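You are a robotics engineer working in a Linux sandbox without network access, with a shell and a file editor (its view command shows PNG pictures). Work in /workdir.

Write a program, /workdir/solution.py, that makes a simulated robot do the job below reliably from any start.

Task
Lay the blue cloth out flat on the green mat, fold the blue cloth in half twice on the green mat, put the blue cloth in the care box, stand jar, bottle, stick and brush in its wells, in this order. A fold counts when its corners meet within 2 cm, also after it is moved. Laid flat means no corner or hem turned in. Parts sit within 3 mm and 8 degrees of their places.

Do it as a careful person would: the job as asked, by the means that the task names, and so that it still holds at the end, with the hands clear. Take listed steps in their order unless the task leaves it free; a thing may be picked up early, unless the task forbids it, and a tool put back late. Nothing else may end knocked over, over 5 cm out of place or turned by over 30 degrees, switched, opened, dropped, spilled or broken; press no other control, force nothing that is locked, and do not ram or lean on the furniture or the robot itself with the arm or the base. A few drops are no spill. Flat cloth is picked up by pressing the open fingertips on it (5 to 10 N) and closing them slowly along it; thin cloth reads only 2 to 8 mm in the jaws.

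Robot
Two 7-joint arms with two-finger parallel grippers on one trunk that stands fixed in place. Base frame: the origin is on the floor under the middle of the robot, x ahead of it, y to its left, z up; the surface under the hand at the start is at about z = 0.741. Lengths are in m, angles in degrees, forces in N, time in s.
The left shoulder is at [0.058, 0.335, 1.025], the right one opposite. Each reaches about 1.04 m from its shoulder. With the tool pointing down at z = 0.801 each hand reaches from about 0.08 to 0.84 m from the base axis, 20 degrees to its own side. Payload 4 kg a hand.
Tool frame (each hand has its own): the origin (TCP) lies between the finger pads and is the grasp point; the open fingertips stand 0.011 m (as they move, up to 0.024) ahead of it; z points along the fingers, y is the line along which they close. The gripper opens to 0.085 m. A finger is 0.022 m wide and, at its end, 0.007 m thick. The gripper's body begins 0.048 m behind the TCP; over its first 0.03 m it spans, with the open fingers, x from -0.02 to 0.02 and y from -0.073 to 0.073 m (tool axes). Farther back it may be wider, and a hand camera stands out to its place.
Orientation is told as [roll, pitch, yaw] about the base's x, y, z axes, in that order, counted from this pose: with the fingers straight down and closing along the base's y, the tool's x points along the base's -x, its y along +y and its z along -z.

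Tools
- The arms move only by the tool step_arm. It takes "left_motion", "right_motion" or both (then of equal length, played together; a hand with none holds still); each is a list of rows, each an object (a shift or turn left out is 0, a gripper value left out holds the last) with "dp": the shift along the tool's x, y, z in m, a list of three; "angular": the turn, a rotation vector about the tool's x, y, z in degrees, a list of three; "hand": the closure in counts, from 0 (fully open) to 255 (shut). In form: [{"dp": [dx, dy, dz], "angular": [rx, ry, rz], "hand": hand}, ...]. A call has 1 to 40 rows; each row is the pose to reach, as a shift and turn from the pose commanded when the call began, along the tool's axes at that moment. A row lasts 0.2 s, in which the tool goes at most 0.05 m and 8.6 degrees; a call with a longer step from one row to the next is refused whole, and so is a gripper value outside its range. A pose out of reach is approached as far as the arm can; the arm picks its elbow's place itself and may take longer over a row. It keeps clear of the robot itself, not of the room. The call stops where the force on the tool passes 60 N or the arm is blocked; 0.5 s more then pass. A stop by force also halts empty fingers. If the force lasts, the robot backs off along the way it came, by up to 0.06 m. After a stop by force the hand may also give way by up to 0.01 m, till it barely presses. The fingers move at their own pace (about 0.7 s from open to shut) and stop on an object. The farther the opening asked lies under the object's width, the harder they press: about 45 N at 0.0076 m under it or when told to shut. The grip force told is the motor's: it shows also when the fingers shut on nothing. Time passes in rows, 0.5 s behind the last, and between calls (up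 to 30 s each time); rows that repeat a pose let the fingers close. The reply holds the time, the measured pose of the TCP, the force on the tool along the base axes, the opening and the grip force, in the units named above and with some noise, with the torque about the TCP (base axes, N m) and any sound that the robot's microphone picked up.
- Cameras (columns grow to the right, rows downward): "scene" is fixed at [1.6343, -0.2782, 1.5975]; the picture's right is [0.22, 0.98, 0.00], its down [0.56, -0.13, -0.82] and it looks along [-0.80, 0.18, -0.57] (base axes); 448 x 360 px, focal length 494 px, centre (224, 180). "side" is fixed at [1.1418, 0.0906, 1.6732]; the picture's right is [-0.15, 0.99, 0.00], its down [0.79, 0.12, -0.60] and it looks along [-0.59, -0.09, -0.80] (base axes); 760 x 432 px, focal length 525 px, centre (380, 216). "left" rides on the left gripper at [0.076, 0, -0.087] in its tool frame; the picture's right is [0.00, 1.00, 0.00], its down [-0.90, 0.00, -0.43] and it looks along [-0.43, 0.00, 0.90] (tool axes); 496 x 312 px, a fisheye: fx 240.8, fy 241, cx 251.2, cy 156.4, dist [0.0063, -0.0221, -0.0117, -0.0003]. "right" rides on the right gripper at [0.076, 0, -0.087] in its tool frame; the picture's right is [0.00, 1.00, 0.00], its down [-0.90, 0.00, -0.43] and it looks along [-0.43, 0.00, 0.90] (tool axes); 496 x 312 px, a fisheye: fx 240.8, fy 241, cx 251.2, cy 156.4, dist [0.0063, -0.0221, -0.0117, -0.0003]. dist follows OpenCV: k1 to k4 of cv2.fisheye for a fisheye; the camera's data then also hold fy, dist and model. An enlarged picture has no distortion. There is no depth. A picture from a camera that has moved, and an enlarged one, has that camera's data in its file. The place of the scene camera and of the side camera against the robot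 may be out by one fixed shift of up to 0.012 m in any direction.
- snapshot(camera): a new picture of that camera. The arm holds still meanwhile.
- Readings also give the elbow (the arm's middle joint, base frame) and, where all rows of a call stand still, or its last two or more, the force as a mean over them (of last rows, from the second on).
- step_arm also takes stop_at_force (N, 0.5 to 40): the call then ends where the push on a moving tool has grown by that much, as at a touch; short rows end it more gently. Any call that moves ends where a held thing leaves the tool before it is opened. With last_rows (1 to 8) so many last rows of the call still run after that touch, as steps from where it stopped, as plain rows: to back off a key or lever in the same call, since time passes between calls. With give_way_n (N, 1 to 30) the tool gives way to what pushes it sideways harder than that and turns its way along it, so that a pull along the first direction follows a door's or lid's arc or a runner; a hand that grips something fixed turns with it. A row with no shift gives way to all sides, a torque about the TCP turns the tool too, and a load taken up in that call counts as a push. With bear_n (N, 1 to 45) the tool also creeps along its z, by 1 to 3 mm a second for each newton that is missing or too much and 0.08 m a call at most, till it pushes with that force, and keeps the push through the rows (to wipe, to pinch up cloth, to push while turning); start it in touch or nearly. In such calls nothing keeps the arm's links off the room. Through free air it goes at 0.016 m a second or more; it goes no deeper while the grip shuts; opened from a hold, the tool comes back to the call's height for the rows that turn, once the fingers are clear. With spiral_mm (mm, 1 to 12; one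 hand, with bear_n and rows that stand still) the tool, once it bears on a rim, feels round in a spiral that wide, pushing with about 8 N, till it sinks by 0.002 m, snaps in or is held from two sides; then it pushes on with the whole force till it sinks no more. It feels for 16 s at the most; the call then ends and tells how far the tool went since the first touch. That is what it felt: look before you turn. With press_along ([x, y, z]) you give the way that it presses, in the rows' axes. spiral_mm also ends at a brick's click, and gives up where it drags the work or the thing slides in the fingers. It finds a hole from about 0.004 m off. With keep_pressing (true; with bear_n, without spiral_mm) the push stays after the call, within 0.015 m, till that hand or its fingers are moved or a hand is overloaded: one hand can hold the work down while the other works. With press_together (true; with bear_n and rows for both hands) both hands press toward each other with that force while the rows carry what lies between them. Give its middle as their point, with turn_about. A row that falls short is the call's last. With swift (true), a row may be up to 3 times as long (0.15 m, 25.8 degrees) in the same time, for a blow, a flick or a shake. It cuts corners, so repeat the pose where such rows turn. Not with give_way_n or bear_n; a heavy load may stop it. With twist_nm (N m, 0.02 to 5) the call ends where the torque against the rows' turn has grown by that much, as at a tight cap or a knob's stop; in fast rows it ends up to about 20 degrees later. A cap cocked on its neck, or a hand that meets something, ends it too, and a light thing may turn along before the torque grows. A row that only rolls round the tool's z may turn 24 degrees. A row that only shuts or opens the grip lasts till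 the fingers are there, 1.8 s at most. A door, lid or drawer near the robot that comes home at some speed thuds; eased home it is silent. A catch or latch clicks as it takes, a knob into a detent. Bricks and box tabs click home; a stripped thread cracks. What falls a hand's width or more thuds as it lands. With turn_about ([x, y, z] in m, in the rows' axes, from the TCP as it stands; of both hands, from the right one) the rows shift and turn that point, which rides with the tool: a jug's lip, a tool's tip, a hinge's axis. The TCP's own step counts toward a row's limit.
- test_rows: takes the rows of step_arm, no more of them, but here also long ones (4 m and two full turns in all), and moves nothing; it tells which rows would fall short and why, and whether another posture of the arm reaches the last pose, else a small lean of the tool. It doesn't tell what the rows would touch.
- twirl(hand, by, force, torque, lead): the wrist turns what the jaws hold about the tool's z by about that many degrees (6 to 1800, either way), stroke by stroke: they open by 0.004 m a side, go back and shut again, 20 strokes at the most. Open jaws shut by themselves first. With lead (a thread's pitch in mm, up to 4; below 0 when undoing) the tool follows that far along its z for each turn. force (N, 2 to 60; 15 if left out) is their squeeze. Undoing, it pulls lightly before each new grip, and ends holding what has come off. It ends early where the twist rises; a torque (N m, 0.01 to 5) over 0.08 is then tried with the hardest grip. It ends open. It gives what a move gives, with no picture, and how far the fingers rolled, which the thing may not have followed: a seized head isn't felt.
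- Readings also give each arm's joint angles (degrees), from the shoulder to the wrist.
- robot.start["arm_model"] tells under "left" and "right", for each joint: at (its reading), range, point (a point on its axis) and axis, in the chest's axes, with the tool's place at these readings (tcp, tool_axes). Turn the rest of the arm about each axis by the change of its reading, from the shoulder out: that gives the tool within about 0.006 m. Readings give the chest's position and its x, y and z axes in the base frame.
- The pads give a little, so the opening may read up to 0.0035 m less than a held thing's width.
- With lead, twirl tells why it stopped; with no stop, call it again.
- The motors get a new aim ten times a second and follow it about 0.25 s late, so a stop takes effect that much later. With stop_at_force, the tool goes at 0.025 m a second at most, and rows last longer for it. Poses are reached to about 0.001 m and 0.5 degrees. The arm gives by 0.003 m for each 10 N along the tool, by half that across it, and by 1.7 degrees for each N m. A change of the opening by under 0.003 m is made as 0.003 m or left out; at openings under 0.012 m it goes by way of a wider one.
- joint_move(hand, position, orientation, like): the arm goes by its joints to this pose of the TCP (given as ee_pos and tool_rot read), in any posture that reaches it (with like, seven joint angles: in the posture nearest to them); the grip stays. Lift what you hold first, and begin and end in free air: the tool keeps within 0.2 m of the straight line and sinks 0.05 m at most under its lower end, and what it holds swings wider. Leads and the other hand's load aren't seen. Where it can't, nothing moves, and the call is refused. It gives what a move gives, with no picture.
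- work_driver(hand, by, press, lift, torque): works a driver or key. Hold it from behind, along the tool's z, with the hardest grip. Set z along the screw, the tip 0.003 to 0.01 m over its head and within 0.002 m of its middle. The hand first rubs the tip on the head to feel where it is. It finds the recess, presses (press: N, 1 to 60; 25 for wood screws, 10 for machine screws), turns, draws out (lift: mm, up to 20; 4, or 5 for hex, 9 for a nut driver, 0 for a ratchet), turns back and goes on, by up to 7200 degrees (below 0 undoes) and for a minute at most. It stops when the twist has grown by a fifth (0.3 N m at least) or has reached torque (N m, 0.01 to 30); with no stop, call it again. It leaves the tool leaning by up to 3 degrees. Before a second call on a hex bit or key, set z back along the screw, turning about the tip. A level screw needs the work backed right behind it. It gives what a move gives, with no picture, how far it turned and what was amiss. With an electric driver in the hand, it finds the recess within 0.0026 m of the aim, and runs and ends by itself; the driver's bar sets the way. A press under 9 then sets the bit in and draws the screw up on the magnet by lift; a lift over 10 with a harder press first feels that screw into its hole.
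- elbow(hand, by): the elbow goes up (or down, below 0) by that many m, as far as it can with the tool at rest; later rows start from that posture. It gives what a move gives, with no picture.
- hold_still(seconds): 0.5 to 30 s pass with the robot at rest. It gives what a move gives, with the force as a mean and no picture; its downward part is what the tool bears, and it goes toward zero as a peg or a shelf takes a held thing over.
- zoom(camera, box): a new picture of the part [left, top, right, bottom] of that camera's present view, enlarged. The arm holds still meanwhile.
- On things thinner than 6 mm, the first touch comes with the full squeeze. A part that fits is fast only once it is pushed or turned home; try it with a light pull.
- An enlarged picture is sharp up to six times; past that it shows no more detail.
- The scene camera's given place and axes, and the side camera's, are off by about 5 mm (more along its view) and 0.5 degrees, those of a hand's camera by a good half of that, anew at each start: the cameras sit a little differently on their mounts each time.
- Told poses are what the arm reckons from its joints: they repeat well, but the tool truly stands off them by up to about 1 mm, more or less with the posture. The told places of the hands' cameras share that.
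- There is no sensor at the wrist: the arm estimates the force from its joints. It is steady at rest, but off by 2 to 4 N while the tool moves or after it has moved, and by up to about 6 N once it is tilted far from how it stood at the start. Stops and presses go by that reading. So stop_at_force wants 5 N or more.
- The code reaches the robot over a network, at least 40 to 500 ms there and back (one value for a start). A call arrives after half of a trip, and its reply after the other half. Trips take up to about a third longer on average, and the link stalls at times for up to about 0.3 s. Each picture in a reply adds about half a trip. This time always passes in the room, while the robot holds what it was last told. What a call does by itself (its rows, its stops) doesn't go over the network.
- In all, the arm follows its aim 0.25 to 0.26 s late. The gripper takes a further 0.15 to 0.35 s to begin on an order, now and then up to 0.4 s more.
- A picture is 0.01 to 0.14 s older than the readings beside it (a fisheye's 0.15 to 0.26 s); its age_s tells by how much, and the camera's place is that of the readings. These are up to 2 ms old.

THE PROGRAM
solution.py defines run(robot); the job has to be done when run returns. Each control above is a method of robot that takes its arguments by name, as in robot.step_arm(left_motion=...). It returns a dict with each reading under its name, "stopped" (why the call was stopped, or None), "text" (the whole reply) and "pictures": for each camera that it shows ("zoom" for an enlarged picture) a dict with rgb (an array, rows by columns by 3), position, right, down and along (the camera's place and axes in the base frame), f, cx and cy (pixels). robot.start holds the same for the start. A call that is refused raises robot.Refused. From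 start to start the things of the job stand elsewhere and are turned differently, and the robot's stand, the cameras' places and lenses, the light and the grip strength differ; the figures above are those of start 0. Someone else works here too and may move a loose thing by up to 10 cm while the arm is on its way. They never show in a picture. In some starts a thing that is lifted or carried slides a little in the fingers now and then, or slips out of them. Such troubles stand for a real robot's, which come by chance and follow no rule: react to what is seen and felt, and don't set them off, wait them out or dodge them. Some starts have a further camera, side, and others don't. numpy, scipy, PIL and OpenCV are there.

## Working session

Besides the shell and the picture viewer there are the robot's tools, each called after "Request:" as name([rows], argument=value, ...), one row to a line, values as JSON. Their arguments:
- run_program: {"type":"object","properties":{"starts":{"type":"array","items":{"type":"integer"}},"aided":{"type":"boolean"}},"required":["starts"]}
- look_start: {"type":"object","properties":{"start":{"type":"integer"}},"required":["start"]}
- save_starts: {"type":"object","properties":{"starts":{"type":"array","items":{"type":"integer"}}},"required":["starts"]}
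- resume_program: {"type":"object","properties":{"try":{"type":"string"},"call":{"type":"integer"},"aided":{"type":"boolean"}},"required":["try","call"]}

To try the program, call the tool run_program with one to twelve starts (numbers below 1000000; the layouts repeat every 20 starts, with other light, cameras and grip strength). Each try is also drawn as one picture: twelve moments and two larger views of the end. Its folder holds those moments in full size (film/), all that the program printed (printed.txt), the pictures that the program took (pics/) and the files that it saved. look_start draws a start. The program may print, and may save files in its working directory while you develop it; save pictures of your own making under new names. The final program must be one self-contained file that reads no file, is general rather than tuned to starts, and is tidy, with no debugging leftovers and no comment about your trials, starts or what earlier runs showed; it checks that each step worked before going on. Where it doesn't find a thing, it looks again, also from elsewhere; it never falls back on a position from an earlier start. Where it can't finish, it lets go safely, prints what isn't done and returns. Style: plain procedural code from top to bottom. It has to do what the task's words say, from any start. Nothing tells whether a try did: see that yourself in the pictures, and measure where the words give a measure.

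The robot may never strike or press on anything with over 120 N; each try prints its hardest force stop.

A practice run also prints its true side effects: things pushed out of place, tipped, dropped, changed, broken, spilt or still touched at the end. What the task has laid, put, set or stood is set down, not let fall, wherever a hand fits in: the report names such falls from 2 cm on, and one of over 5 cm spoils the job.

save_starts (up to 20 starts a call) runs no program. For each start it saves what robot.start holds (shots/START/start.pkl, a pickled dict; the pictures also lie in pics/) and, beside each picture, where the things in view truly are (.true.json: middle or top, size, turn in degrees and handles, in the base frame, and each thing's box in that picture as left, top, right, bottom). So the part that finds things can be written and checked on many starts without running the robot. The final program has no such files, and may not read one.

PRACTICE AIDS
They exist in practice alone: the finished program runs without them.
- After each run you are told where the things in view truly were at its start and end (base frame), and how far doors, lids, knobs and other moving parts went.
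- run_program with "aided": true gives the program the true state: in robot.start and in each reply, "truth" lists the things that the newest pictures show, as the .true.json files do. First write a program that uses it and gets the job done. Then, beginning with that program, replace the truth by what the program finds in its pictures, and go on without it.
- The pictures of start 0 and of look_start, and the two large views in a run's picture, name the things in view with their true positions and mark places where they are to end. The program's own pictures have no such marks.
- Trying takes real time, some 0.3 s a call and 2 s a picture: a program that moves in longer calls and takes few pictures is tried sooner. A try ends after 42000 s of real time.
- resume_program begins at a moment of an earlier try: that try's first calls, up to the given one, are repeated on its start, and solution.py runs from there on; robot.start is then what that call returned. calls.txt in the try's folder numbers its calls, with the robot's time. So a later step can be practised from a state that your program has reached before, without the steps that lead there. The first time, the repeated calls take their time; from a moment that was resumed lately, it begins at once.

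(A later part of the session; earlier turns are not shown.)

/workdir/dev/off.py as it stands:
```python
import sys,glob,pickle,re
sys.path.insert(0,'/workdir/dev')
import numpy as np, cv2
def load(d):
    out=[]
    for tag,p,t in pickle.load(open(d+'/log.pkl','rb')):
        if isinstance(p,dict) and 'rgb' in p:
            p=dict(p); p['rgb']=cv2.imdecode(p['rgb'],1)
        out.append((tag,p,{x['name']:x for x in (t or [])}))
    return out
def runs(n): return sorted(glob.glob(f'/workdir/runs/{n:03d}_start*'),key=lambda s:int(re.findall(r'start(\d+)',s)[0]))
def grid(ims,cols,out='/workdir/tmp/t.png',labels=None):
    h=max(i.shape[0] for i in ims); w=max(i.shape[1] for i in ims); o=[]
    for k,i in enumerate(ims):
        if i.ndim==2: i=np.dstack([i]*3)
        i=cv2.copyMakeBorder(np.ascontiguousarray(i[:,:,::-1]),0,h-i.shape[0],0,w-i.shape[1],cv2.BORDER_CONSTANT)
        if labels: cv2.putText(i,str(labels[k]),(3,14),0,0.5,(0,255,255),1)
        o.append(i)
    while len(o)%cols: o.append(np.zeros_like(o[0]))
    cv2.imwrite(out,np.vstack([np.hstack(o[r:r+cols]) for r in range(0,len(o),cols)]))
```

```bash
cd /workdir; cat src/e_spread.py src/c_outline.py src/b_survey.py; cat dev/u9.py dev/wrap.py
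```

```text
# ---------------------------------------------------------------- laying the cloth flat

def on_mat(wish, room):
    """The place nearest to the wished one that lies within so much of the mat's middle."""
    return np.clip(wish, state['mat'] - room, state['mat'] + room)


def hem_grip(cloth, hem):
    """Poses that pinch both ends of a hem, the way it faces once it runs from right to left, and whether the
    pinches raise ridges along it; None where the hands cannot take it."""
    near = hem[0, 1] > hem[-1, 1]
    ends = dict(zip(HANDS, hem[[0, -1] if near else [-1, 0]]))
    line = angle(ends[LEFT] - ends[RIGHT])
    if abs(line - 90) > 72:
        return None
    poses = {hand: corner_pose(hand, cloth, end, line - 90 + 90 * SIGN[hand]) for hand, end in ends.items()}
    neat = apart(poses) and norm(hem[0] - hem[-1]) > HEM - 0.06 and all(norm(q[4:]) < 8 for q in poses.values())
    if not neat:
        poses = {hand: corner_pose(hand, cloth, end) for hand, end in ends.items()}
    return (poses, unit(180 * near), neat) if apart(poses) else None


def haul(cloth, corner, firmly):
    """Press the fingertips on a corner, or pinch it, and drag the cloth by it across the middle of the mat."""
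    spot = on_mat([0.5, 0], 0.02)
    start = well_inside(cloth, corner, 0.016)
    goal = spot + 0.18 * along(spot - start)
    hand = min(HANDS, key=lambda hand: norm([start, goal] - shoulder(hand)[:2]).max())
    travel({other_than(hand): rest_pose(other_than(hand))})
    if firmly and pinch({hand: corner_pose(hand, cloth, corner)}):
        go(hand, reaching(hand, above(goal, 0.015), bearing(hand, goal)), speed=0.1)
    elif not firmly and land({hand: touch_pose(hand, start, bearing(hand, start), 0)}, 0):
        slide(hand, reaching(hand, above(goal), bearing(hand, goal)), 6)
    state['cloth'] = spot


def stroke_out(hold):
    """Free the held hem: tip the hands so that only their near fingers bear on it, open them and draw it out."""
    middle, tip, inward = hold['middle'] + [0.028, 0], 14, 0.008
    for hand in HANDS:
        hold['seats'][hand][0] -= SIGN[hand] * inward
    carry(hold, (middle, 0.005, (-12, 0)), (middle, 0.004, (tip, 0)), speed=0.05)
    press(HANDS, 5)
    widths = np.r_[np.linspace(0.013, 0.05, 6), [0.05] * 9]
    rise = np.r_[0, widths[:-1]] / 2 * np.sin(np.radians(tip))
    drawn = np.interp(range(len(widths)), [5, 13], [0, 1])
    knead(widths, {hand: np.c_[-0.07 * drawn, (inward + 0.003) * SIGN[hand] * drawn, rise] for hand in HANDS}, 5)


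def shake_out(poses, way, neat):
    """Hang the cloth from both ends of a hem and lay it down on the mat, with that hem last."""
    if not pinch(poses):
        return False
    hold, spot = grasp(), on_mat([0.58, 0], 0.02)
    length, foot = HEM - 0.045, spot - way * (HEM / 2 + 0.015)
    state['cloth'] = spot
    if not (swing(hold, [np.clip(hold['middle'][0], spot[0] - 0.05, spot[0] + 0.1), spot[1]], 0.22, 90)
            and tauten(hold, HEM - (0.028 if neat else 0.04))
            and carry(hold, (spot - 0.08 * way, length + 0.045, 0), (foot - 0.06 * way, length + 0.025, 0), settle=3)
            and lay(hold, foot, way, length, 0.045, lean=-12, drag=0)):
        return False
    if neat and way[0] < 0:
        stroke_out(hold)
    else:
        carry(hold, (hold['middle'] - 0.02 * way, 0.014, 12 * way), speed=0.06)
    return True


def stretch_out(cloth, ends, short):
    """Stroke the cloth outward over each end of a line across it in turn, while the other hand pins it."""
    way = along(ends[0] - ends[1])
    ends = ends if way @ unit(90 + 30 * np.sign(state['mat'][1] - ends[:, 1].mean())) > 0 else ends[::-1]
    starts, goals = {}, {}
    for hand, end, other in zip(HANDS, ends, ends[::-1]):
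        out = along(end - other)
        start = well_inside(cloth, end - 0.045 * out, 0.02) - 0.012 * out
        heading = min(angle(out) + 90, angle(out) - 90, key=lambda h: abs(wrap(h - 45 * SIGN[hand])))
        starts[hand], goals[hand] = (reaching(hand, above(place, 0.004), heading, -14 * out)
                                     for place in (start, on_mat(start + (0.055 + min(short, 0.04)) * out, 0.195)))
    if not (apart(starts) and land(starts, 0.018)):
        return False
    for pin, hand in (HANDS, HANDS[::-1]):
        start = pose(hand)
        stroke = np.linspace(start, np.r_[goals[hand][:2], start[2], goals[hand][3:]], 10)
        bear({pin: [pose(pin)] * 10, hand: stroke}, None, 6)
        if hand == RIGHT:
            go(hand, raised(hand, pose(hand), 0.035), raised(hand, start, 0.03), raised(hand, start, 0.004))
            press(HANDS)
    lift(HANDS, 0.05)
    return True


def smooth(cloth, tolerance):
    """Stretch the nearly flat cloth along its slackest thread, a second time if need be."""
    for _ in range(2):
        short, ends = threads(cloth)
        if short.max() < tolerance or cloth['area'] < 0.85 * HEM ** 2 or missing(cloth).max() > 0.02:
            break
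        peek('say', 'stretch', np.argmax(short), short.max())
        if not stretch_out(cloth, ends[np.argmax(short)], short.max()):
            break
        cloth = look_at_cloth()
        peek('cloth', cloth)
    return cloth


def spread_cloth():
    """Hang the cloth from its best hem, lay it down and smooth it, till it lies flat on the mat."""
    misses, hauls, stale, best, stroked = 0, 0, 0, 0, False
    for attempt in range(DEV['passes']):
        cloth = look_at_cloth()
        peek('cloth', cloth)
        tolerance = min(0.018 + 0.0005 * attempt, 0.021)
        if stroked:
            cloth = smooth(cloth, tolerance)
        if lies_flat(cloth, tolerance):
            return cloth
        stale, best = (0, cloth['area']) if cloth['area'] > 1.02 * best else (stale + 1, best)
        ranked = sorted(hems(cloth)[:6], key=lambda hem: 8 * damage(cloth, hem[1]) - hem[0])
        grips = [grip for grip in (hem_grip(cloth, hem) for _, hem in ranked) if grip]
        if grips and misses % 3 < 2 and (hauls or norm(cloth['middle'] - state['mat']) < 0.18) and norm(cloth['middle'] - state['mat']) < 0.22:
            poses, faces, neat = grips[(misses % 3 + (stale % 3 == 2) * (stale // 3)) % len(grips)]
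            peek('say', 'hem', poses[LEFT][:2], poses[RIGHT][:2], faces[0], 'neat', neat, misses)
            misses = 0 if shake_out(poses, faces, neat) else misses + 1
            stroked = neat and faces[0] < 0
        else:
            ends = ranked[misses // 3 % len(ranked)][1][[0, -1]] if ranked else cloth['outline']
            peek('say', 'haul')
            haul(cloth, ends[np.argmin(norm(ends - state['mat']))], hauls % 3 > 0)
            misses, hauls, stroked = misses + (misses % 3 == 2), hauls + 1, False
        let_go()
    raise Trouble('the cloth could not be laid flat')

# ---------------------------------------------------------------- seeing the cloth

PITCH = 0.0015          # of the cloth's plan views
SPACING = 0.004         # of the points on its outline
HEM = 0.31              # rough length of a hem


def cloth_in(pic, centre, half=0.36):
    """The cloth's middle, area and outline (counterclockwise) in a picture, and whether all of it shows."""
    places = grid(centre, half, PITCH)
    view = plan(pic, places)
    mask = largest(blue(view))
    if mask.sum() * PITCH ** 2 < 0.004:
        return None
    border = max(cv2.findContours(mask.astype(np.uint8), cv2.RETR_EXTERNAL, cv2.CHAIN_APPROX_NONE)[0], key=len)[:, 0]
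    line = ndimage.gaussian_filter1d(places[border[:, 1], border[:, 0]], 1.2, axis=0, mode='wrap')
    if np.sum(line[:, 0] * np.roll(line[:, 1], -1) - line[:, 1] * np.roll(line[:, 0], -1)) < 0:
        line = line[::-1]
    line = np.vstack([line, line[:1]])
    run = np.r_[0, np.cumsum(norm(np.diff(line, axis=0)))]
    marks = np.linspace(0, run[-1], int(run[-1] / SPACING), endpoint=False)
    seen = ndimage.binary_erosion(view.sum(-1) > 0, iterations=4)
    return {'middle': places[mask].mean(0), 'area': mask.sum() * PITCH ** 2, 'whole': not (mask & ~seen).any(),
            'outline': np.stack([np.interp(marks, run, line[:, k]) for k in (0, 1)], 1), 'pic': pic,
            'depth': ndimage.distance_transform_edt(mask) * PITCH, 'origin': places[0, 0]}


def inside(cloth, points):
    """How far these points lie inside the cloth's outline."""
    cells = (np.asarray(points) - cloth['origin']) / PITCH
    return ndimage.map_coordinates(cloth['depth'], np.moveaxis(cells, -1, 0), order=1)


def turning(outline, reach):
    """The angle by which the outline turns left at each point, judged from so many points on either side."""
    return wrap(angle((np.roll(outline, -reach, 0) - outline).T) - angle((outline - np.roll(outline, reach, 0)).T))


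def hems(cloth):
    """Stretches of the outline that may be a hem between two corners, the likeliest first."""
    outline = cloth['outline']
    count = len(outline)
    turn = turning(outline, 5)
    inward = unit(angle((np.roll(outline, -5, 0) - np.roll(outline, 5, 0)).T) + 90).T
    thin = inside(cloth, outline + 0.05 * inward) < 0.03
    peaks = np.nonzero((turn > 35) & (turn == ndimage.maximum_filter1d(turn, 11, mode='wrap')))[0]
    notches = np.nonzero((turn < -15) & (turn == ndimage.minimum_filter1d(turn, 11, mode='wrap')))[0]
    corners = {i: min(turn[i], 85, 190 - turn[i]) / 85 for i in peaks}
    starts = {**{(i + 4) % count: 0.4 for i in notches}, **corners}
    ends = {**{(i - 4) % count: 0.4 for i in notches}, **corners}
    found = []
    for i, first in starts.items():
        for j, last in ends.items():
            between = np.arange(i, i + (j - i) % count + 1) % count
            length = len(between) * SPACING
            if 0.12 < length < 0.46 and norm(outline[i] - outline[j]) > 0.1:
                bends = turn[between[7:-7]]
                flaws = max(bends.max() - 30, 0) / 130 + max(-bends.min() - 12, 0) / 45 + 2 * thin[between[7:-7]].mean()
                misfit = max((HEM - 0.02 - length) / 0.12, (length - HEM - 0.02) / 0.05, 0)
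                found.append((first + last - flaws - misfit + 3 * min(length - HEM, 0), outline[between]))
    return sorted(found, key=lambda hem: -hem[0])


def quadrangle(cloth):
    """Corners (counterclockwise) of the four straight lines that fit the outline."""
    outline = cloth['outline']
    middle, sides, turn = cv2.minAreaRect(outline.astype(np.float32))
    lines = []
    for k in range(4):
        out = unit(turn + 90 * k)
        u, v = (outline - middle) @ square_to(out), (outline - middle) @ out
        part = np.abs(u) / sides[1 - k % 2] < 0.87 * v / sides[k % 2]
        weights = np.ones(part.sum())
        for _ in range(6):
            fit = np.polyfit(u[part], v[part], 1, w=weights)
            weights = 1 / np.hypot(v[part] - np.polyval(fit, u[part]), 0.002)
        normal = out - fit[0] * square_to(out)
        lines.append([*normal, fit[1] + normal @ middle])
    lines = np.array(lines)
    return np.array([np.linalg.solve(lines[[k - 1, k], :2], lines[[k - 1, k], 2]) for k in range(4)])


def missing(cloth):
    """How far the cloth stays from each corner of its quadrangle."""
    return norm(quadrangle(cloth)[:, None] - cloth['outline']).min(1)


def threads(cloth):
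    """Lines across the cloth along its weave: how much shorter each is than on a flat square, and its two ends."""
    corners, share = quadrangle(cloth), np.linspace(0, 1, 7)[:, None, None]
    ends = np.vstack([corners[[0, 3]] * (1 - share) + corners[[1, 2]] * share,
                      corners[[0, 1]] * (1 - share) + corners[[3, 2]] * share])
    ends = cloth['outline'][np.argmin(norm(ends[:, :, None] - cloth['outline']), -1)]
    lengths = norm(ends[:, 0] - ends[:, 1])
    return np.clip(np.percentile(lengths, 80), HEM, 1.05 * HEM) - lengths, ends


def lies_flat(cloth, tolerance):
    """Whether the cloth lies on the mat as a full square, with no corner or hem turned in."""
    return (cloth['area'] > 0.98 * HEM ** 2 and threads(cloth)[0].max() < tolerance and missing(cloth).max() < 0.011
            and np.abs(cloth['outline'] - state['mat']).max() < state['mat size'])


def damage(cloth, hem):
    """How far the corners at this hem's ends are out of true, once the cloth lies nearly open."""
    if cloth['area'] < 0.8 * HEM ** 2:
        return 0
    corners = quadrangle(cloth)
    faults = missing(cloth) + 0.001 * np.abs(turning(corners, 1) - 90)
    return sum(faults[np.argmin(norm(corners - end))] for end in hem[[0, -1]])


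def look_at_cloth(hand=None, radius=0.25):
    """Look down on the cloth, from wherever it takes to see all of it. With a hand given, the other stays put."""
    best = None
    for attempt in range(4):
        centre = state['cloth']
        eye = hand or (LEFT if centre[1] > 0.08 else RIGHT)
        view = look_pose(eye, above(centre), min(radius * 1.9 + 0.03 * attempt, 0.52))
        goals = {eye: view} if hand else {**{other: rest_pose(other) for other in HANDS}, eye: view}
        travel(goals, grip={other: FULL for other in goals}, settle=1)
        cloth = cloth_in(close_up(eye, above(centre), radius * (1 + 0.15 * attempt)), centre)
        if cloth and cloth['whole'] and norm(cloth['outline'] - centre).max() < 1.25 * radius * (1 + 0.15 * attempt):
            state['cloth'] = cloth['middle']
            return cloth
        best = cloth or best
        cloth = cloth_in(snapshot(eye), centre, 0.6) or cloth_in(snapshot('scene'), state['mat'], 0.6)
        if cloth:
            state['cloth'] = cloth['middle']
    if best is None:
        raise Trouble('the cloth was not found')
    return best

# ---------------------------------------------------------------- the mat and the cameras' mounts

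MAT_GREEN = np.array([86, 124, 99])         # the hand cameras' colours are scaled to show the mat so


def begin(robot):
    state.update(robot=robot, now=robot.start, table=0.741, chest=np.array(robot.start['chest position']),
                 lens={hand: robot.start['pictures'][hand] for hand in HANDS},
                 mount={hand: np.zeros(6) for hand in HANDS}, balance={hand: 1 for hand in HANDS},
                 mat=np.zeros(2), things={}, done=[])


def find_mat(pics):
    """Middle, turn and half side of the mat, from whatever the pictures show of it."""
    places = grid([0.6, 0], 0.7, 0.004)
    mask = largest(np.any([green(plan(pic, places)) for pic in pics], axis=0))
    if mask.sum() * 0.004 ** 2 < 0.08:
        return None
    middle, sides, turn = cv2.minAreaRect(places[mask].astype(np.float32))
    return np.array([*middle, (turn + 45) % 90 - 45, np.mean(sides) / 2])


def mat_edges(pic, mat, margin):
    """Rays to the points where the picture shows the mat's green next to bare wood, and the side of each."""
    rays, sides = [], []
    offsets = np.linspace(-margin, margin, 49)
    for side in (-1, 0, 1):
        out = unit(mat[2] + 90 * side)
        line = mat[:2] + out * mat[3] + np.outer(np.linspace(-0.93, 0.93, 60) * mat[3], square_to(out))
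        strips = plan(pic, line[:, None] + offsets[:, None] * out)
        inner, outer = strips[:, :8].mean(1), strips[:, -8:].mean(1)
        step_colour = inner - outer
        share = np.einsum('ijk,ik->ij', strips - outer[:, None], step_colour) / (norm(step_colour) ** 2 + 1)[:, None]
        good = green(inner) & (outer[:, 0] > 1.1 * outer[:, 1]) & (outer[:, 1] > outer[:, 2]) & (outer[:, 0] > 50)
        good &= np.abs(np.diff(ndimage.uniform_filter1d(share, 5, axis=1), axis=1)).sum(1) < 1.6
        edge = line + np.outer((np.clip(share, 0, 1).mean(1) * 2 - 1) * margin, out)
        rays += [above(p) - pic['position'] for p in edge[good]]
        sides += [side] * int(good.sum())
    return np.reshape(rays, (-1, 3)), np.array(sides, int)


def fit_mounts(views, mat):
    """Find the mat and the errors of the hand cameras' mounts that make all views of its edges agree."""
    spread = np.r_[[0.003] * 3, [0.006] * 3]
    x = np.r_[mat, state['table'], np.zeros(12)]
    for margin in (0.02, 0.01):
        seen = []
        for hand, pic in views:
            error = x[5:11] if hand == LEFT else x[11:]
            rays, sides = mat_edges(corrected(pic, error), x[:4], margin)
            seen.append((hand, pic, Rotation.from_rotvec(-pic['axes'] @ error[3:]).apply(rays), sides))

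        def misfit(x):
            parts = [(x[5:] / np.tile(spread, 2)), [(x[4] - state['table']) / 0.002]]
            for hand, pic, rays, sides in seen:
                error = x[5:11] if hand == LEFT else x[11:]
                eye = pic['position'] + pic['axes'] @ error[:3]
                rays = Rotation.from_rotvec(pic['axes'] @ error[3:]).apply(rays)
                points = eye[:2] + rays[:, :2] * ((x[4] - eye[2]) / rays[:, 2:])
                off = np.sum((points - x[:2]) * unit(x[2] + 90 * sides).T, 1) - x[3]
                parts.append(0.6 * np.arcsinh(off / (0.0004 + 0.002 * norm(rays))))
            return np.concatenate(parts)

        if sum(len(sides) for *_, sides in seen) < 150:
            return None
        x = least_squares(misfit, x, x_scale=np.r_[0.003, 0.003, 0.3, 0.003, 0.003, spread, spread]).x
    return x


def survey_mat():
    """Find the mat, then look at it from three sides with each hand to learn how their cameras sit."""
    pics = list(state['now']['pictures'].values())
    mat = find_mat([state['now']['pictures']['scene']])
    if mat is None:
        travel({hand: rest_pose(hand) for hand in HANDS}, settle=1)
        mat = find_mat(pics + [snapshot(camera) for camera in ('scene', *HANDS)])
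    if mat is None:
        raise Trouble('the mat was not found')
    state['mat'], views = mat[:2], []
    for heading, ahead, aside, height in ((-90, -0.06, 0.17, 0.28), (0, -0.17, 0.2, 0.13), (90, -0.04, 0.17, 0.3)):
        travel({hand: reaching(hand, above(mat[:2] + [ahead, aside * SIGN[hand]], height), heading * SIGN[hand])
                for hand in HANDS}, settle=2, height=0.13)
        views += [(hand, snapshot(hand)) for hand in HANDS]
    mat = find_mat([pic for _, pic in views])
    fit = None if mat is None else fit_mounts(views, mat)
    if fit is None:
        raise Trouble("the mat's edges were not seen")
    state.update({'mat': fit[:2], 'mat size': fit[3], 'table': fit[4], 'mount': {LEFT: fit[5:11], RIGHT: fit[11:]}})

    for hand in HANDS:
        seen = np.vstack([pic['rgb'][green(pic['rgb'])] for camera, pic in views if camera == hand])
        state['balance'][hand] = MAT_GREEN / np.median(seen, axis=0)
def guarded(f,*a):
    try: return f(*a)
    except Exception as e:
        import traceback; print(f.__name__,state['now']['time'],traceback.format_exc()[-250:] if not isinstance(e,Trouble) else e); return None
def cloth_part(out):
    state['cloth']=cloth_in(state['robot'].start['pictures']['scene'],state['mat'],0.6)['middle']
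    c=spread_cloth(); out.append((state['now']['time'],cloth_truth()))
    ok=fold_once(c); let_go(); c=look_at_cloth(None,0.21); peek('cloth',c); out.append((ok,cloth_truth()[1]))
    if not ok: return
    ok=fold_twice(c); let_go(); c=look_at_cloth(None,0.15); peek('cloth',c); out.append((ok,cloth_truth()[1])); peek('quarter',above(state['cloth']),0.13)
    if not ok: return
    survey_box()
    ok=stow_cloth(c); let_go(); c=look_at_cloth(None,0.16); peek('cloth',c); out.append((ok,cloth_truth()[1]))
    return ok
class Timed(Logged):
    def __getattr__(s,name):
        if state['now']['time']>DEV['limit'] and DEV.get('who','').count('spread'): raise Trouble('time')
        return Logged.__getattr__(s,name)
def run(robot):
    begin(Timed(robot)); k=which(); DEV.update(limit=200,passes=7,back=0.034,overlap=0.008,reach=(0,0.06,0.085)[k%3]); out=[]
    survey_mat()
    ok=guarded(cloth_part,out); print(out, DEV['wall'])

# ---- practice only
import pickle, sys
LOG=[]; DEV={}
def peek(what,*a):
    if isinstance(what,dict):
        extra={k:v for k,v in what.items() if 'reach' in k or 'sound' in k}
        if (what['stopped'] or extra) and 'as much as was asked' not in str(what['stopped']): print('  !',what['time'],DEV['who'],str(what['stopped'])[:70],str(list(extra.values()))[:130] if extra else '')
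    elif what=='say': open('notes.txt','a').write(' '.join(str(np.round(x,4).tolist() if isinstance(x,(np.ndarray,float)) else x) for x in (state['now']['time'],*a))+'\n')
    elif what=='cloth':
        C=quadrangle(a[0]); mm=lambda v:np.round(v*1000).astype(int).tolist(); peek('say','cloth',cloth_truth(),'sides',mm(norm(np.roll(C,-1,0)-C)),'gaps',mm(missing(a[0])),'slack',mm(threads(a[0])[0].max()))
    elif what=='score': pass
    elif what=='data': LOG.append((a[0],a[1],DEV.get('truth'))); pickle.dump(LOG,open('log.pkl','wb'))
    else:
        P=np.array(a[0],float); rad=a[1] if len(a)>1 else 0.2; cam=a[2] if len(a)>2 else 'scene'
        pic=DEV['pics'].get(cam)
        if pic is None: return
        DEV['tag']=what
        if cam in HANDS: call('zoom',camera=cam,box=[170,120,330,280]); return
        uv=project(pic,P); r=pic['f']*rad/np.linalg.norm(P-pic['position']); H,Wd=pic['rgb'].shape[:2]
        try: call('zoom',camera=cam,box=[int(max(0,uv[0]-r)),int(max(0,uv[1]-r)),int(min(Wd,uv[0]+r)),int(min(H,uv[1]+r))])
        except Exception as e: print('peek',e)
def truth(name): return next((t for t in DEV.get('truth') or [] if t['name']==name),None)
def cloth_truth():
    c=truth('blue cloth')
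    if c is None: return None
    C=np.array(c['own_corners']); return (c['lies_open'],np.round(np.linalg.norm(C[:,None]-C[None],axis=2)[np.triu_indices(4,1)]*1000).astype(int).tolist())
class Logged:
    def __init__(s,r):
        s.r=r; s.start=r.start; s.Refused=r.Refused; DEV['truth']=r.start.get('truth'); DEV['pics']=dict(r.start.get('pictures',{})); DEV['n']=0
    def __getattr__(s,name):
        def f(**kw):
            fr=sys._getframe(1); names=[]
            while fr and len(names)<8: names.append(fr.f_code.co_name); fr=fr.f_back
            names=[n for n in names if not n.startswith('<') and n not in('call','step','move','go','travel','snapshot','close_up','peek')]
            DEV['who']='/'.join(names[:2][::-1]); r=getattr(s.r,name)(**kw); DEV['n']+=1
            if 'truth' in r: DEV['truth']=r['truth']
            if 'right_elbow' in r:
                open('steps.txt','a').write(f"{DEV['n']} {r['time']} {name} {DEV['who']} L{r['left_ee_pos']} {r['left_grip_width']} R{r['right_ee_pos']} {r['right_grip_width']} e{r['right_elbow'][1]} j{[round(x) for x in r['left_joint angles'][:3]+r['right_joint angles'][:3]]} {str(r['stopped'])[:50]} {(truth('blue cloth') or {}).get('own_corners')}\n")
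                if state['mat'].any(): DEV['wall']=min(DEV.get('wall',(9,)),(round(float(r['right_elbow'][1]-state['mat'][1]+0.56),3),r['time']))
            if name in('zoom','snapshot'):
                cam=kw['camera']; p=dict(r['pictures']['zoom' if name=='zoom' else cam]); p['rgb']=cv2.imencode('.png',p['rgb'])[1]; p['cam']=cam; p['n']=DEV['n']; p['time']=state['now']['time']
                if cam in HANDS: p['tcp'],p['axes']=tool(cam); p['mount']=state['mount'][cam]; p['width']=reading(cam,'grip_width')
                p['state']=pickle.loads(pickle.dumps({k:v for k,v in state.items() if k not in('robot','now','lens')}))
                LOG.append((DEV.pop('tag',DEV['who']),p,DEV['truth'])); pickle.dump(LOG,open('log.pkl','wb'))
            return r
        return f
KEYS=[[0.467, 0.278, 1.041], [0.477, 0.406, 1.067], [0.489, 0.237, 0.984], [0.462, 0.286, 1.09], [0.493, 0.228, 1.039], [0.547, 0.306, 0.994], [0.501, 0.209, 1.016], [0.52, 0.35, 1.004], [0.512, 0.181, 1.014], [0.507, 0.195, 1.042], [0.529, 0.225, 0.989], [0.485, 0.245, 1.075], [0.51, 0.323, 1.014], [0.515, 0.334, 1.037], [0.503, 0.205, 1.018], [0.516, 0.357, 1.005], [0.508, 0.367, 1.079], [0.535, 0.528, 0.997], [0.49, 0.235, 1.067], [0.436, 0.324, 1.084]]
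def which(): return int(np.argmin(np.linalg.norm(np.array(KEYS)-state['robot'].start['left_ee_pos'],axis=1)))
NAMES={'jar':'polish jar','bottle':'dip bottle','stick':'rouge stick','brush':'dusting brush'}
def off_truth(name,q):
    t=truth(NAMES[name]); return None if t is None else (np.round((np.array(t['centre'][:2])-q[:2])*1000).astype(int).tolist(),t['foot_top_z'][0],t['tilt'])
def well_error(name):
    t=truth('care box')
    return None if t is None else np.round((state['wells'][name]-t['top'][:2]-[-0.14,dict(jar=.07,bottle=.0116,stick=-.0382,brush=-.0828)[name]])*1000,1).tolist()
def hang_truth(hold):
    C=np.array(truth('blue cloth')['own_corners'])-pose(RIGHT)[:3]; u=unit(hold['line'])
    return [[int(1000*v) for v in (c[:2]@u,c[2],c[:2]@square_to(u))] for c in C[[1,0,3,2]]]
```

```bash
cd /workdir; sed -n '/^def bare_hem/,/^def fold_twice/p' tmp/src_v027/f_fold.py; echo ------; cat tmp/v6.py; cat dev/x2.py; cat dev/mkres.py
```

```text
def bare_hem(hem, out):
    """Ruck the upper layer back from this point of the open hems, so that the lower one shows."""
    width, back = 0.06, DEV['back']
    if not land({RIGHT: touch_pose(RIGHT, hem - (width / 2 + 0.013) * out, angle(out) - 90, width)}, width):
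        return False
    widths = np.r_[np.linspace(width, width - back, 6)[1:], [width - back] * 3]
    knead(widths, {RIGHT: np.outer((width - np.r_[width, widths[:-1]]) / 2, -out)}, 6)
    return lift([RIGHT], 0.05)


def fold_twice(cloth):
------
import sys; sys.path.insert(0,'/workdir/dev')
from srcmod import *
n=int(sys.argv[1])
for d in off.runs(n):
    L=[(tag,p,T) for tag,p,T in off.load(d) if 'look_at_cloth' in tag and isinstance(p,dict) and p['cam'] in HANDS and p.get('model')!='fisheye' and 'blue cloth' in T]
    seen=False
    for tag,p,T in L:
        state.update(p['state']); c=cloth_in(fixed(p),state['cloth']); C=np.array(T['blue cloth']['own_corners'])
        if 0.45<T['blue cloth']['lies_open']<0.53 and not seen and 'spread' not in tag and 'smooth' not in tag:
            Q=facing(c); u=along(Q[1]-Q[0]+Q[2]-Q[3]); seen=True; o=Q[[0,3]].mean(0)
            print(d.split('start')[-1],'half   ',[(int(1000*(x[:2]-o)@u),int(1000*(x[:2]-o)@square_to(u))) for x in C[[1,0,3,2]]])
        elif seen and T['blue cloth']['lies_open']<0.35:
            way=45 if c['middle'][1]>state['mat'][1]-0.2 else 90
            Q=facing(c,way); u=along(Q[1]-Q[0]+Q[2]-Q[3]); o=Q[3]
            print(d.split('start')[-1],'quarter' if way==45 else 'boxed  ',[(int(1000*(x[:2]-o)@u),int(-1000*(x[:2]-o)@square_to(u)),int((x[2]-0.741)*1000)) for x in C[[1,0,3,2]]])
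def run(robot):
    resume(robot); DEV.update(back=0.036,offset=0.0,inset=0.018,overlap=-0.003,lean=0)
    c=look_at_cloth(None,0.21); ok=guarded(fold_twice,c); let_go(); c=look_at_cloth(None,0.15); peek('quarter',above(state['cloth']),0.13); print(ok,cloth_truth(),corners_mm())
# python3 dev/mkres.py RUN:START:CALL ... -> dev/saved.py with resume(robot)
import sys; sys.path.insert(0,'/workdir/dev')
from off import *
S={}
def plain(v): return {k:plain(x) for k,x in v.items()} if isinstance(v,dict) else np.round(v,6).tolist() if isinstance(v,(np.ndarray,np.floating)) else v
for a in sys.argv[1:]:
    r,s,c=a.split(':')[:3]; d=f'/workdir/runs/{int(r):03d}_start{s}'
    p=[p for tag,p,t in load(d) if isinstance(p,dict) and p.get('n',1e9)<=int(a.split(':')[-1])][-1]
    t=[float(l.split()[1]) for l in open(d+'/calls.txt') if l.split()[0]==c][0]
    S[t]=plain({k:v for k,v in p['state'].items() if k in('table','chest','mount','balance','mat','mat size','cloth','wells')})
open('/workdir/dev/saved.py','w').write(f'''SAVED={S}
def resume(robot):
    robot=Logged(robot); s=SAVED[min(SAVED,key=lambda t:abs(t-robot.start['time']))]
    arr=lambda v:{{k:arr(x) for k,x in v.items()}} if isinstance(v,dict) else np.array(v) if isinstance(v,list) else v
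    state.update(arr(s),robot=robot,now=robot.start,things={{}},done=[])
    DEV['pics']={{c:robot.r.snapshot(camera=c)['pictures'][c] for c in ('scene',*HANDS)}}
    state['lens']={{h:DEV['pics'][h] for h in HANDS}}; DEV['n']=3
def guarded(f,*a):
    try: return f(*a)
    except Exception as e:
        import traceback; print(f.__name__,state['now']['time'],traceback.format_exc()[-350:] if not isinstance(e,Trouble) else e); return None
def corners_mm():
    return np.round(np.array(truth('blue cloth')['own_corners'])*1000).astype(int).tolist()
''')
```

```bash
cd /workdir; python3 tmp/v6.py 30; echo; python3 tmp/v6.py 27 2>&1 | tail -30; cat dev/show.py; sed -n '/^def fold_twice/,/^def stow/p' tmp/src_v027/f_fold.py
```

```text
23 half    [(156, 151), (150, 164), (141, -154), (146, -162)]
23 quarter [(128, 161, 3), (173, 140, 1), (127, 169, 3), (153, 121, 1)]
23 boxed   [(125, 160, 7), (175, 138, 6), (138, 166, 9), (186, 118, 7)]
26 half    [(151, 153), (153, 162), (153, -154), (157, -160)]
29 half    [(133, 154), (163, 158), (156, -157), (152, -148)]
29 quarter [(165, 132, 4), (166, 161, 1), (165, 153, 1), (146, 151, 1)]
29 boxed   [(148, 145, 10), (166, 160, 7), (167, 154, 6), (147, 154, 6)]
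33 half    [(153, 150), (153, 162), (150, -155), (154, -158)]
33 quarter [(149, 152, 3), (167, 156, 1), (166, 144, 1), (144, 137, 1)]
33 boxed   [(131, 162, 10), (160, 161, 6), (162, 151, 6), (155, 153, 6)]
34 half    [(150, 149), (154, 160), (157, -157), (155, -158)]
34 quarter [(163, 129, 7), (162, 159, 2), (159, 153, 2), (147, 146, 1)]
34 boxed   [(158, 134, 11), (159, 163, 7), (159, 156, 7), (150, 154, 6)]
36 half    [(157, 154), (152, 159), (152, -157), (153, -156)]
36 quarter [(146, 159, 1), (199, 130, 1), (161, 139, 1), (131, 169, 3)]
36 boxed   [(146, 150, 9), (180, 119, 41), (178, 128, 6), (137, 158, 9)]
38 half    [(153, 153), (156, 162), (154, -155), (158, -159)]
38 quarter [(162, 137, 7), (166, 159, 1), (162, 148, 2), (155, 127, 3)]
38 boxed   [(156, 144, 10), (159, 165, 6), (160, 156, 7), (155, 156, 6)]
39 half    [(153, -154), (153, -150), (146, 155), (149, 161)]
39 quarter [(172, 144, 1), (135, 93, 9), (139, 156, 14), (172, 153, 11)]
39 boxed   [(151, 153, 32), (138, 154, 12), (102, 156, 22), (147, 151, 41)]

2 half    [(152, 150), (155, 163), (158, -155), (154, -156)]
2 quarter [(142, 157, 3), (158, 159, 2), (158, 157, 1), (165, 143, 2)]
2 boxed   [(27, 153, 8), (27, 175, 7), (25, 156, 6), (19, 145, 6)]
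3 half    [(155, 129), (157, 158), (161, -137), (138, -159)]
3 quarter [(5, 148, 6), (-6, 162, 1), (-12, 135, 2), (4, 152, 1)]
3 boxed   [(0, 140, 19), (-5, 172, 31), (-16, 146, 6), (44, 115, 6)]
6 half    [(156, -146), (151, 155), (156, 160), (160, -155)]
6 quarter [(19, 138, 1), (27, 156, 7), (170, 151, 1), (141, 97, 5)]
8 half    [(132, -147), (142, 154), (164, 160), (166, -155)]
8 quarter [(31, 126, 25), (94, 176, 7), (100, -33, 1), (41, 107, 1)]
8 quarter [(21, 170, 25), (89, 214, 7), (75, 5, 1), (29, 150, 1)]
11 half    [(162, 137), (157, 158), (150, -159), (138, -156)]
12 half    [(153, 147), (159, 160), (157, -158), (155, -159)]
12 quarter [(16, 149, 11), (6, 167, 4), (14, 168, 2), (11, 157, 2)]
12 boxed   [(-4, 123, 13), (-6, 153, 10), (0, 127, 6), (-14, 110, 7)]
import sys; sys.path.insert(0,'/workdir/dev')
from off import *
n=int(sys.argv[1]); w=int(sys.argv[2]); cols=int(sys.argv[3]); pat=sys.argv[4] if len(sys.argv)>4 else '.'; st=sys.argv[5].split(',') if len(sys.argv)>5 else None
ims=[];lab=[]
for d in runs(n):
    s=d.split('start')[-1]
    if st and s not in st: continue
    for i,(tag,p,t) in enumerate(load(d)):
        if re.search(pat,tag) and isinstance(p,dict) and 'rgb' in p:
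            k=w/max(p['rgb'].shape[:2]); ims.append(cv2.resize(p['rgb'],None,fx=k,fy=k,interpolation=cv2.INTER_AREA)); lab.append(f'{s} {i} {tag}')
grid(ims,cols,labels=lab)
def fold_twice(cloth):
    """Lift the doubled cloth by both ends of its short middle line and lay it down in four layers."""
    corners = facing(cloth)
    line = angle(corners[2] - corners[1] + corners[3] - corners[0]) - 90
    out, crease, hem = unit(line), corners[[0, 3]].mean(0), corners[1:3].mean(0)
    travel({LEFT: rest_pose(LEFT)})
    if not bare_hem(hem, out):
        return False
    peek('bared', above(hem), 0.1)
    outline = look_at_cloth(RIGHT, 0.21)['outline']
    hem = hem + out * ((outline[np.argsort(norm(outline - hem))[:8]] - hem) @ out).mean()
    aside = DEV['offset'] * square_to(out)
    poses = {LEFT: touch_pose(LEFT, crease + aside + DEV['inset'] * out, line, lean=24),
             RIGHT: touch_pose(RIGHT, hem + aside - DEV['overlap'] * out, line, lean=DEV['lean'])}
    if not pinch(poses):
        return False
    hold = grasp()
    half = np.mean([norm(corners[2] - corners[1]), norm(corners[3] - corners[0])]) / 2
    spot = on_mat([0.57, -0.08], 0.11)
    foot, length = spot + [half / 2 + DEV['drag'], 0], half - PINCH / 2
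    state['cloth'] = spot
    hold['seats'][LEFT][2] = -24
    carry(hold, (hold['middle'], 0.05, 0), speed=0.1, settle=1)
    DEV['tag'] = 'under'; close_up(RIGHT, above(hem), 0.06)
    if not carry(hold, (hold['middle'], length + 0.035, 0), speed=0.1):
        return False
    if not swing(hold, foot + [0.03, 0], length + 0.02, 90):
        return False
    peek('hang', above(foot, 0.08), 0.13)
    if not lay(hold, foot, unit(180), length, 0.018, lean=32, drag=DEV['drag']):
        return False
    peek('laid', above(spot), 0.13)
    slip_off()
    return True


def stow_cloth(cloth):
```

```bash
cd /workdir; python3 dev/show.py 30 330 4 quarter; ls runs | tail -5; cat shots/0/pics/*scene.true.json | head -60
```

```text
031_start34
031_start37
031_start38
032_start24
033_start23
{"time_s": 0.0, "things": [{"name": "blue cloth", "centre": [0.78, 0.292, 0.759], "corners": [[0.925, 0.266, 0.754], [0.91, 0.366, 0.741], [0.654, 0.3, 0.767], [0.661, 0.288, 0.741]], "top_z": 0.802, "own_corners": [[0.661, 0.288, 0.741], [0.763, 0.268, 0.741], [0.91, 0.366, 0.741], [0.758, 0.218, 0.741]], "lies_open": 0.27, "box": [335, 203, 419, 281]}, {"name": "green mat", "top": [0.61, 0.0, 0.741], "size": [0.42, 0.42], "yaw": -90.0}, {"name": "care box", "top": [0.615, -0.345, 0.746], "size": [0.2, 0.201], "yaw": -90.0}, {"name": "polish jar", "centre": [0.505, 0.228, 0.764], "size": [0.044, 0.044, 0.046], "yaw": 25.0, "tilt": 2, "foot_top_z": [0.74, 0.787], "box": [297, 167, 314, 188]}, {"name": "dip bottle", "centre": [0.521, 0.35, 0.777], "size": [0.03, 0.03, 0.074], "yaw": 100.0, "tilt": 0, "foot_top_z": [0.74, 0.814], "box": [340, 160, 353, 185]}, {"name": "rouge stick", "centre": [0.405, 0.465, 0.769], "size": [0.025, 0.025, 0.058], "yaw": -119.0, "tilt": 0, "foot_top_z": [0.74, 0.798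], "box": [360, 141, 370, 160]}, {"name": "dusting brush", "centre": [0.518, 0.285, 0.777], "size": [0.02, 0.02, 0.074], "yaw": -69.0, "tilt": 0, "foot_top_z": [0.74, 0.814], "box": [321, 162, 331, 186]}, {"name": "walnut care box", "centre": [0.58, -0.345, 0.755], "size": [0.214, 0.286, 0.03], "yaw": -90.0, "tilt": 0, "foot_top_z": [0.74, 0.77], "box": [62, 182, 155, 271]}]}
```

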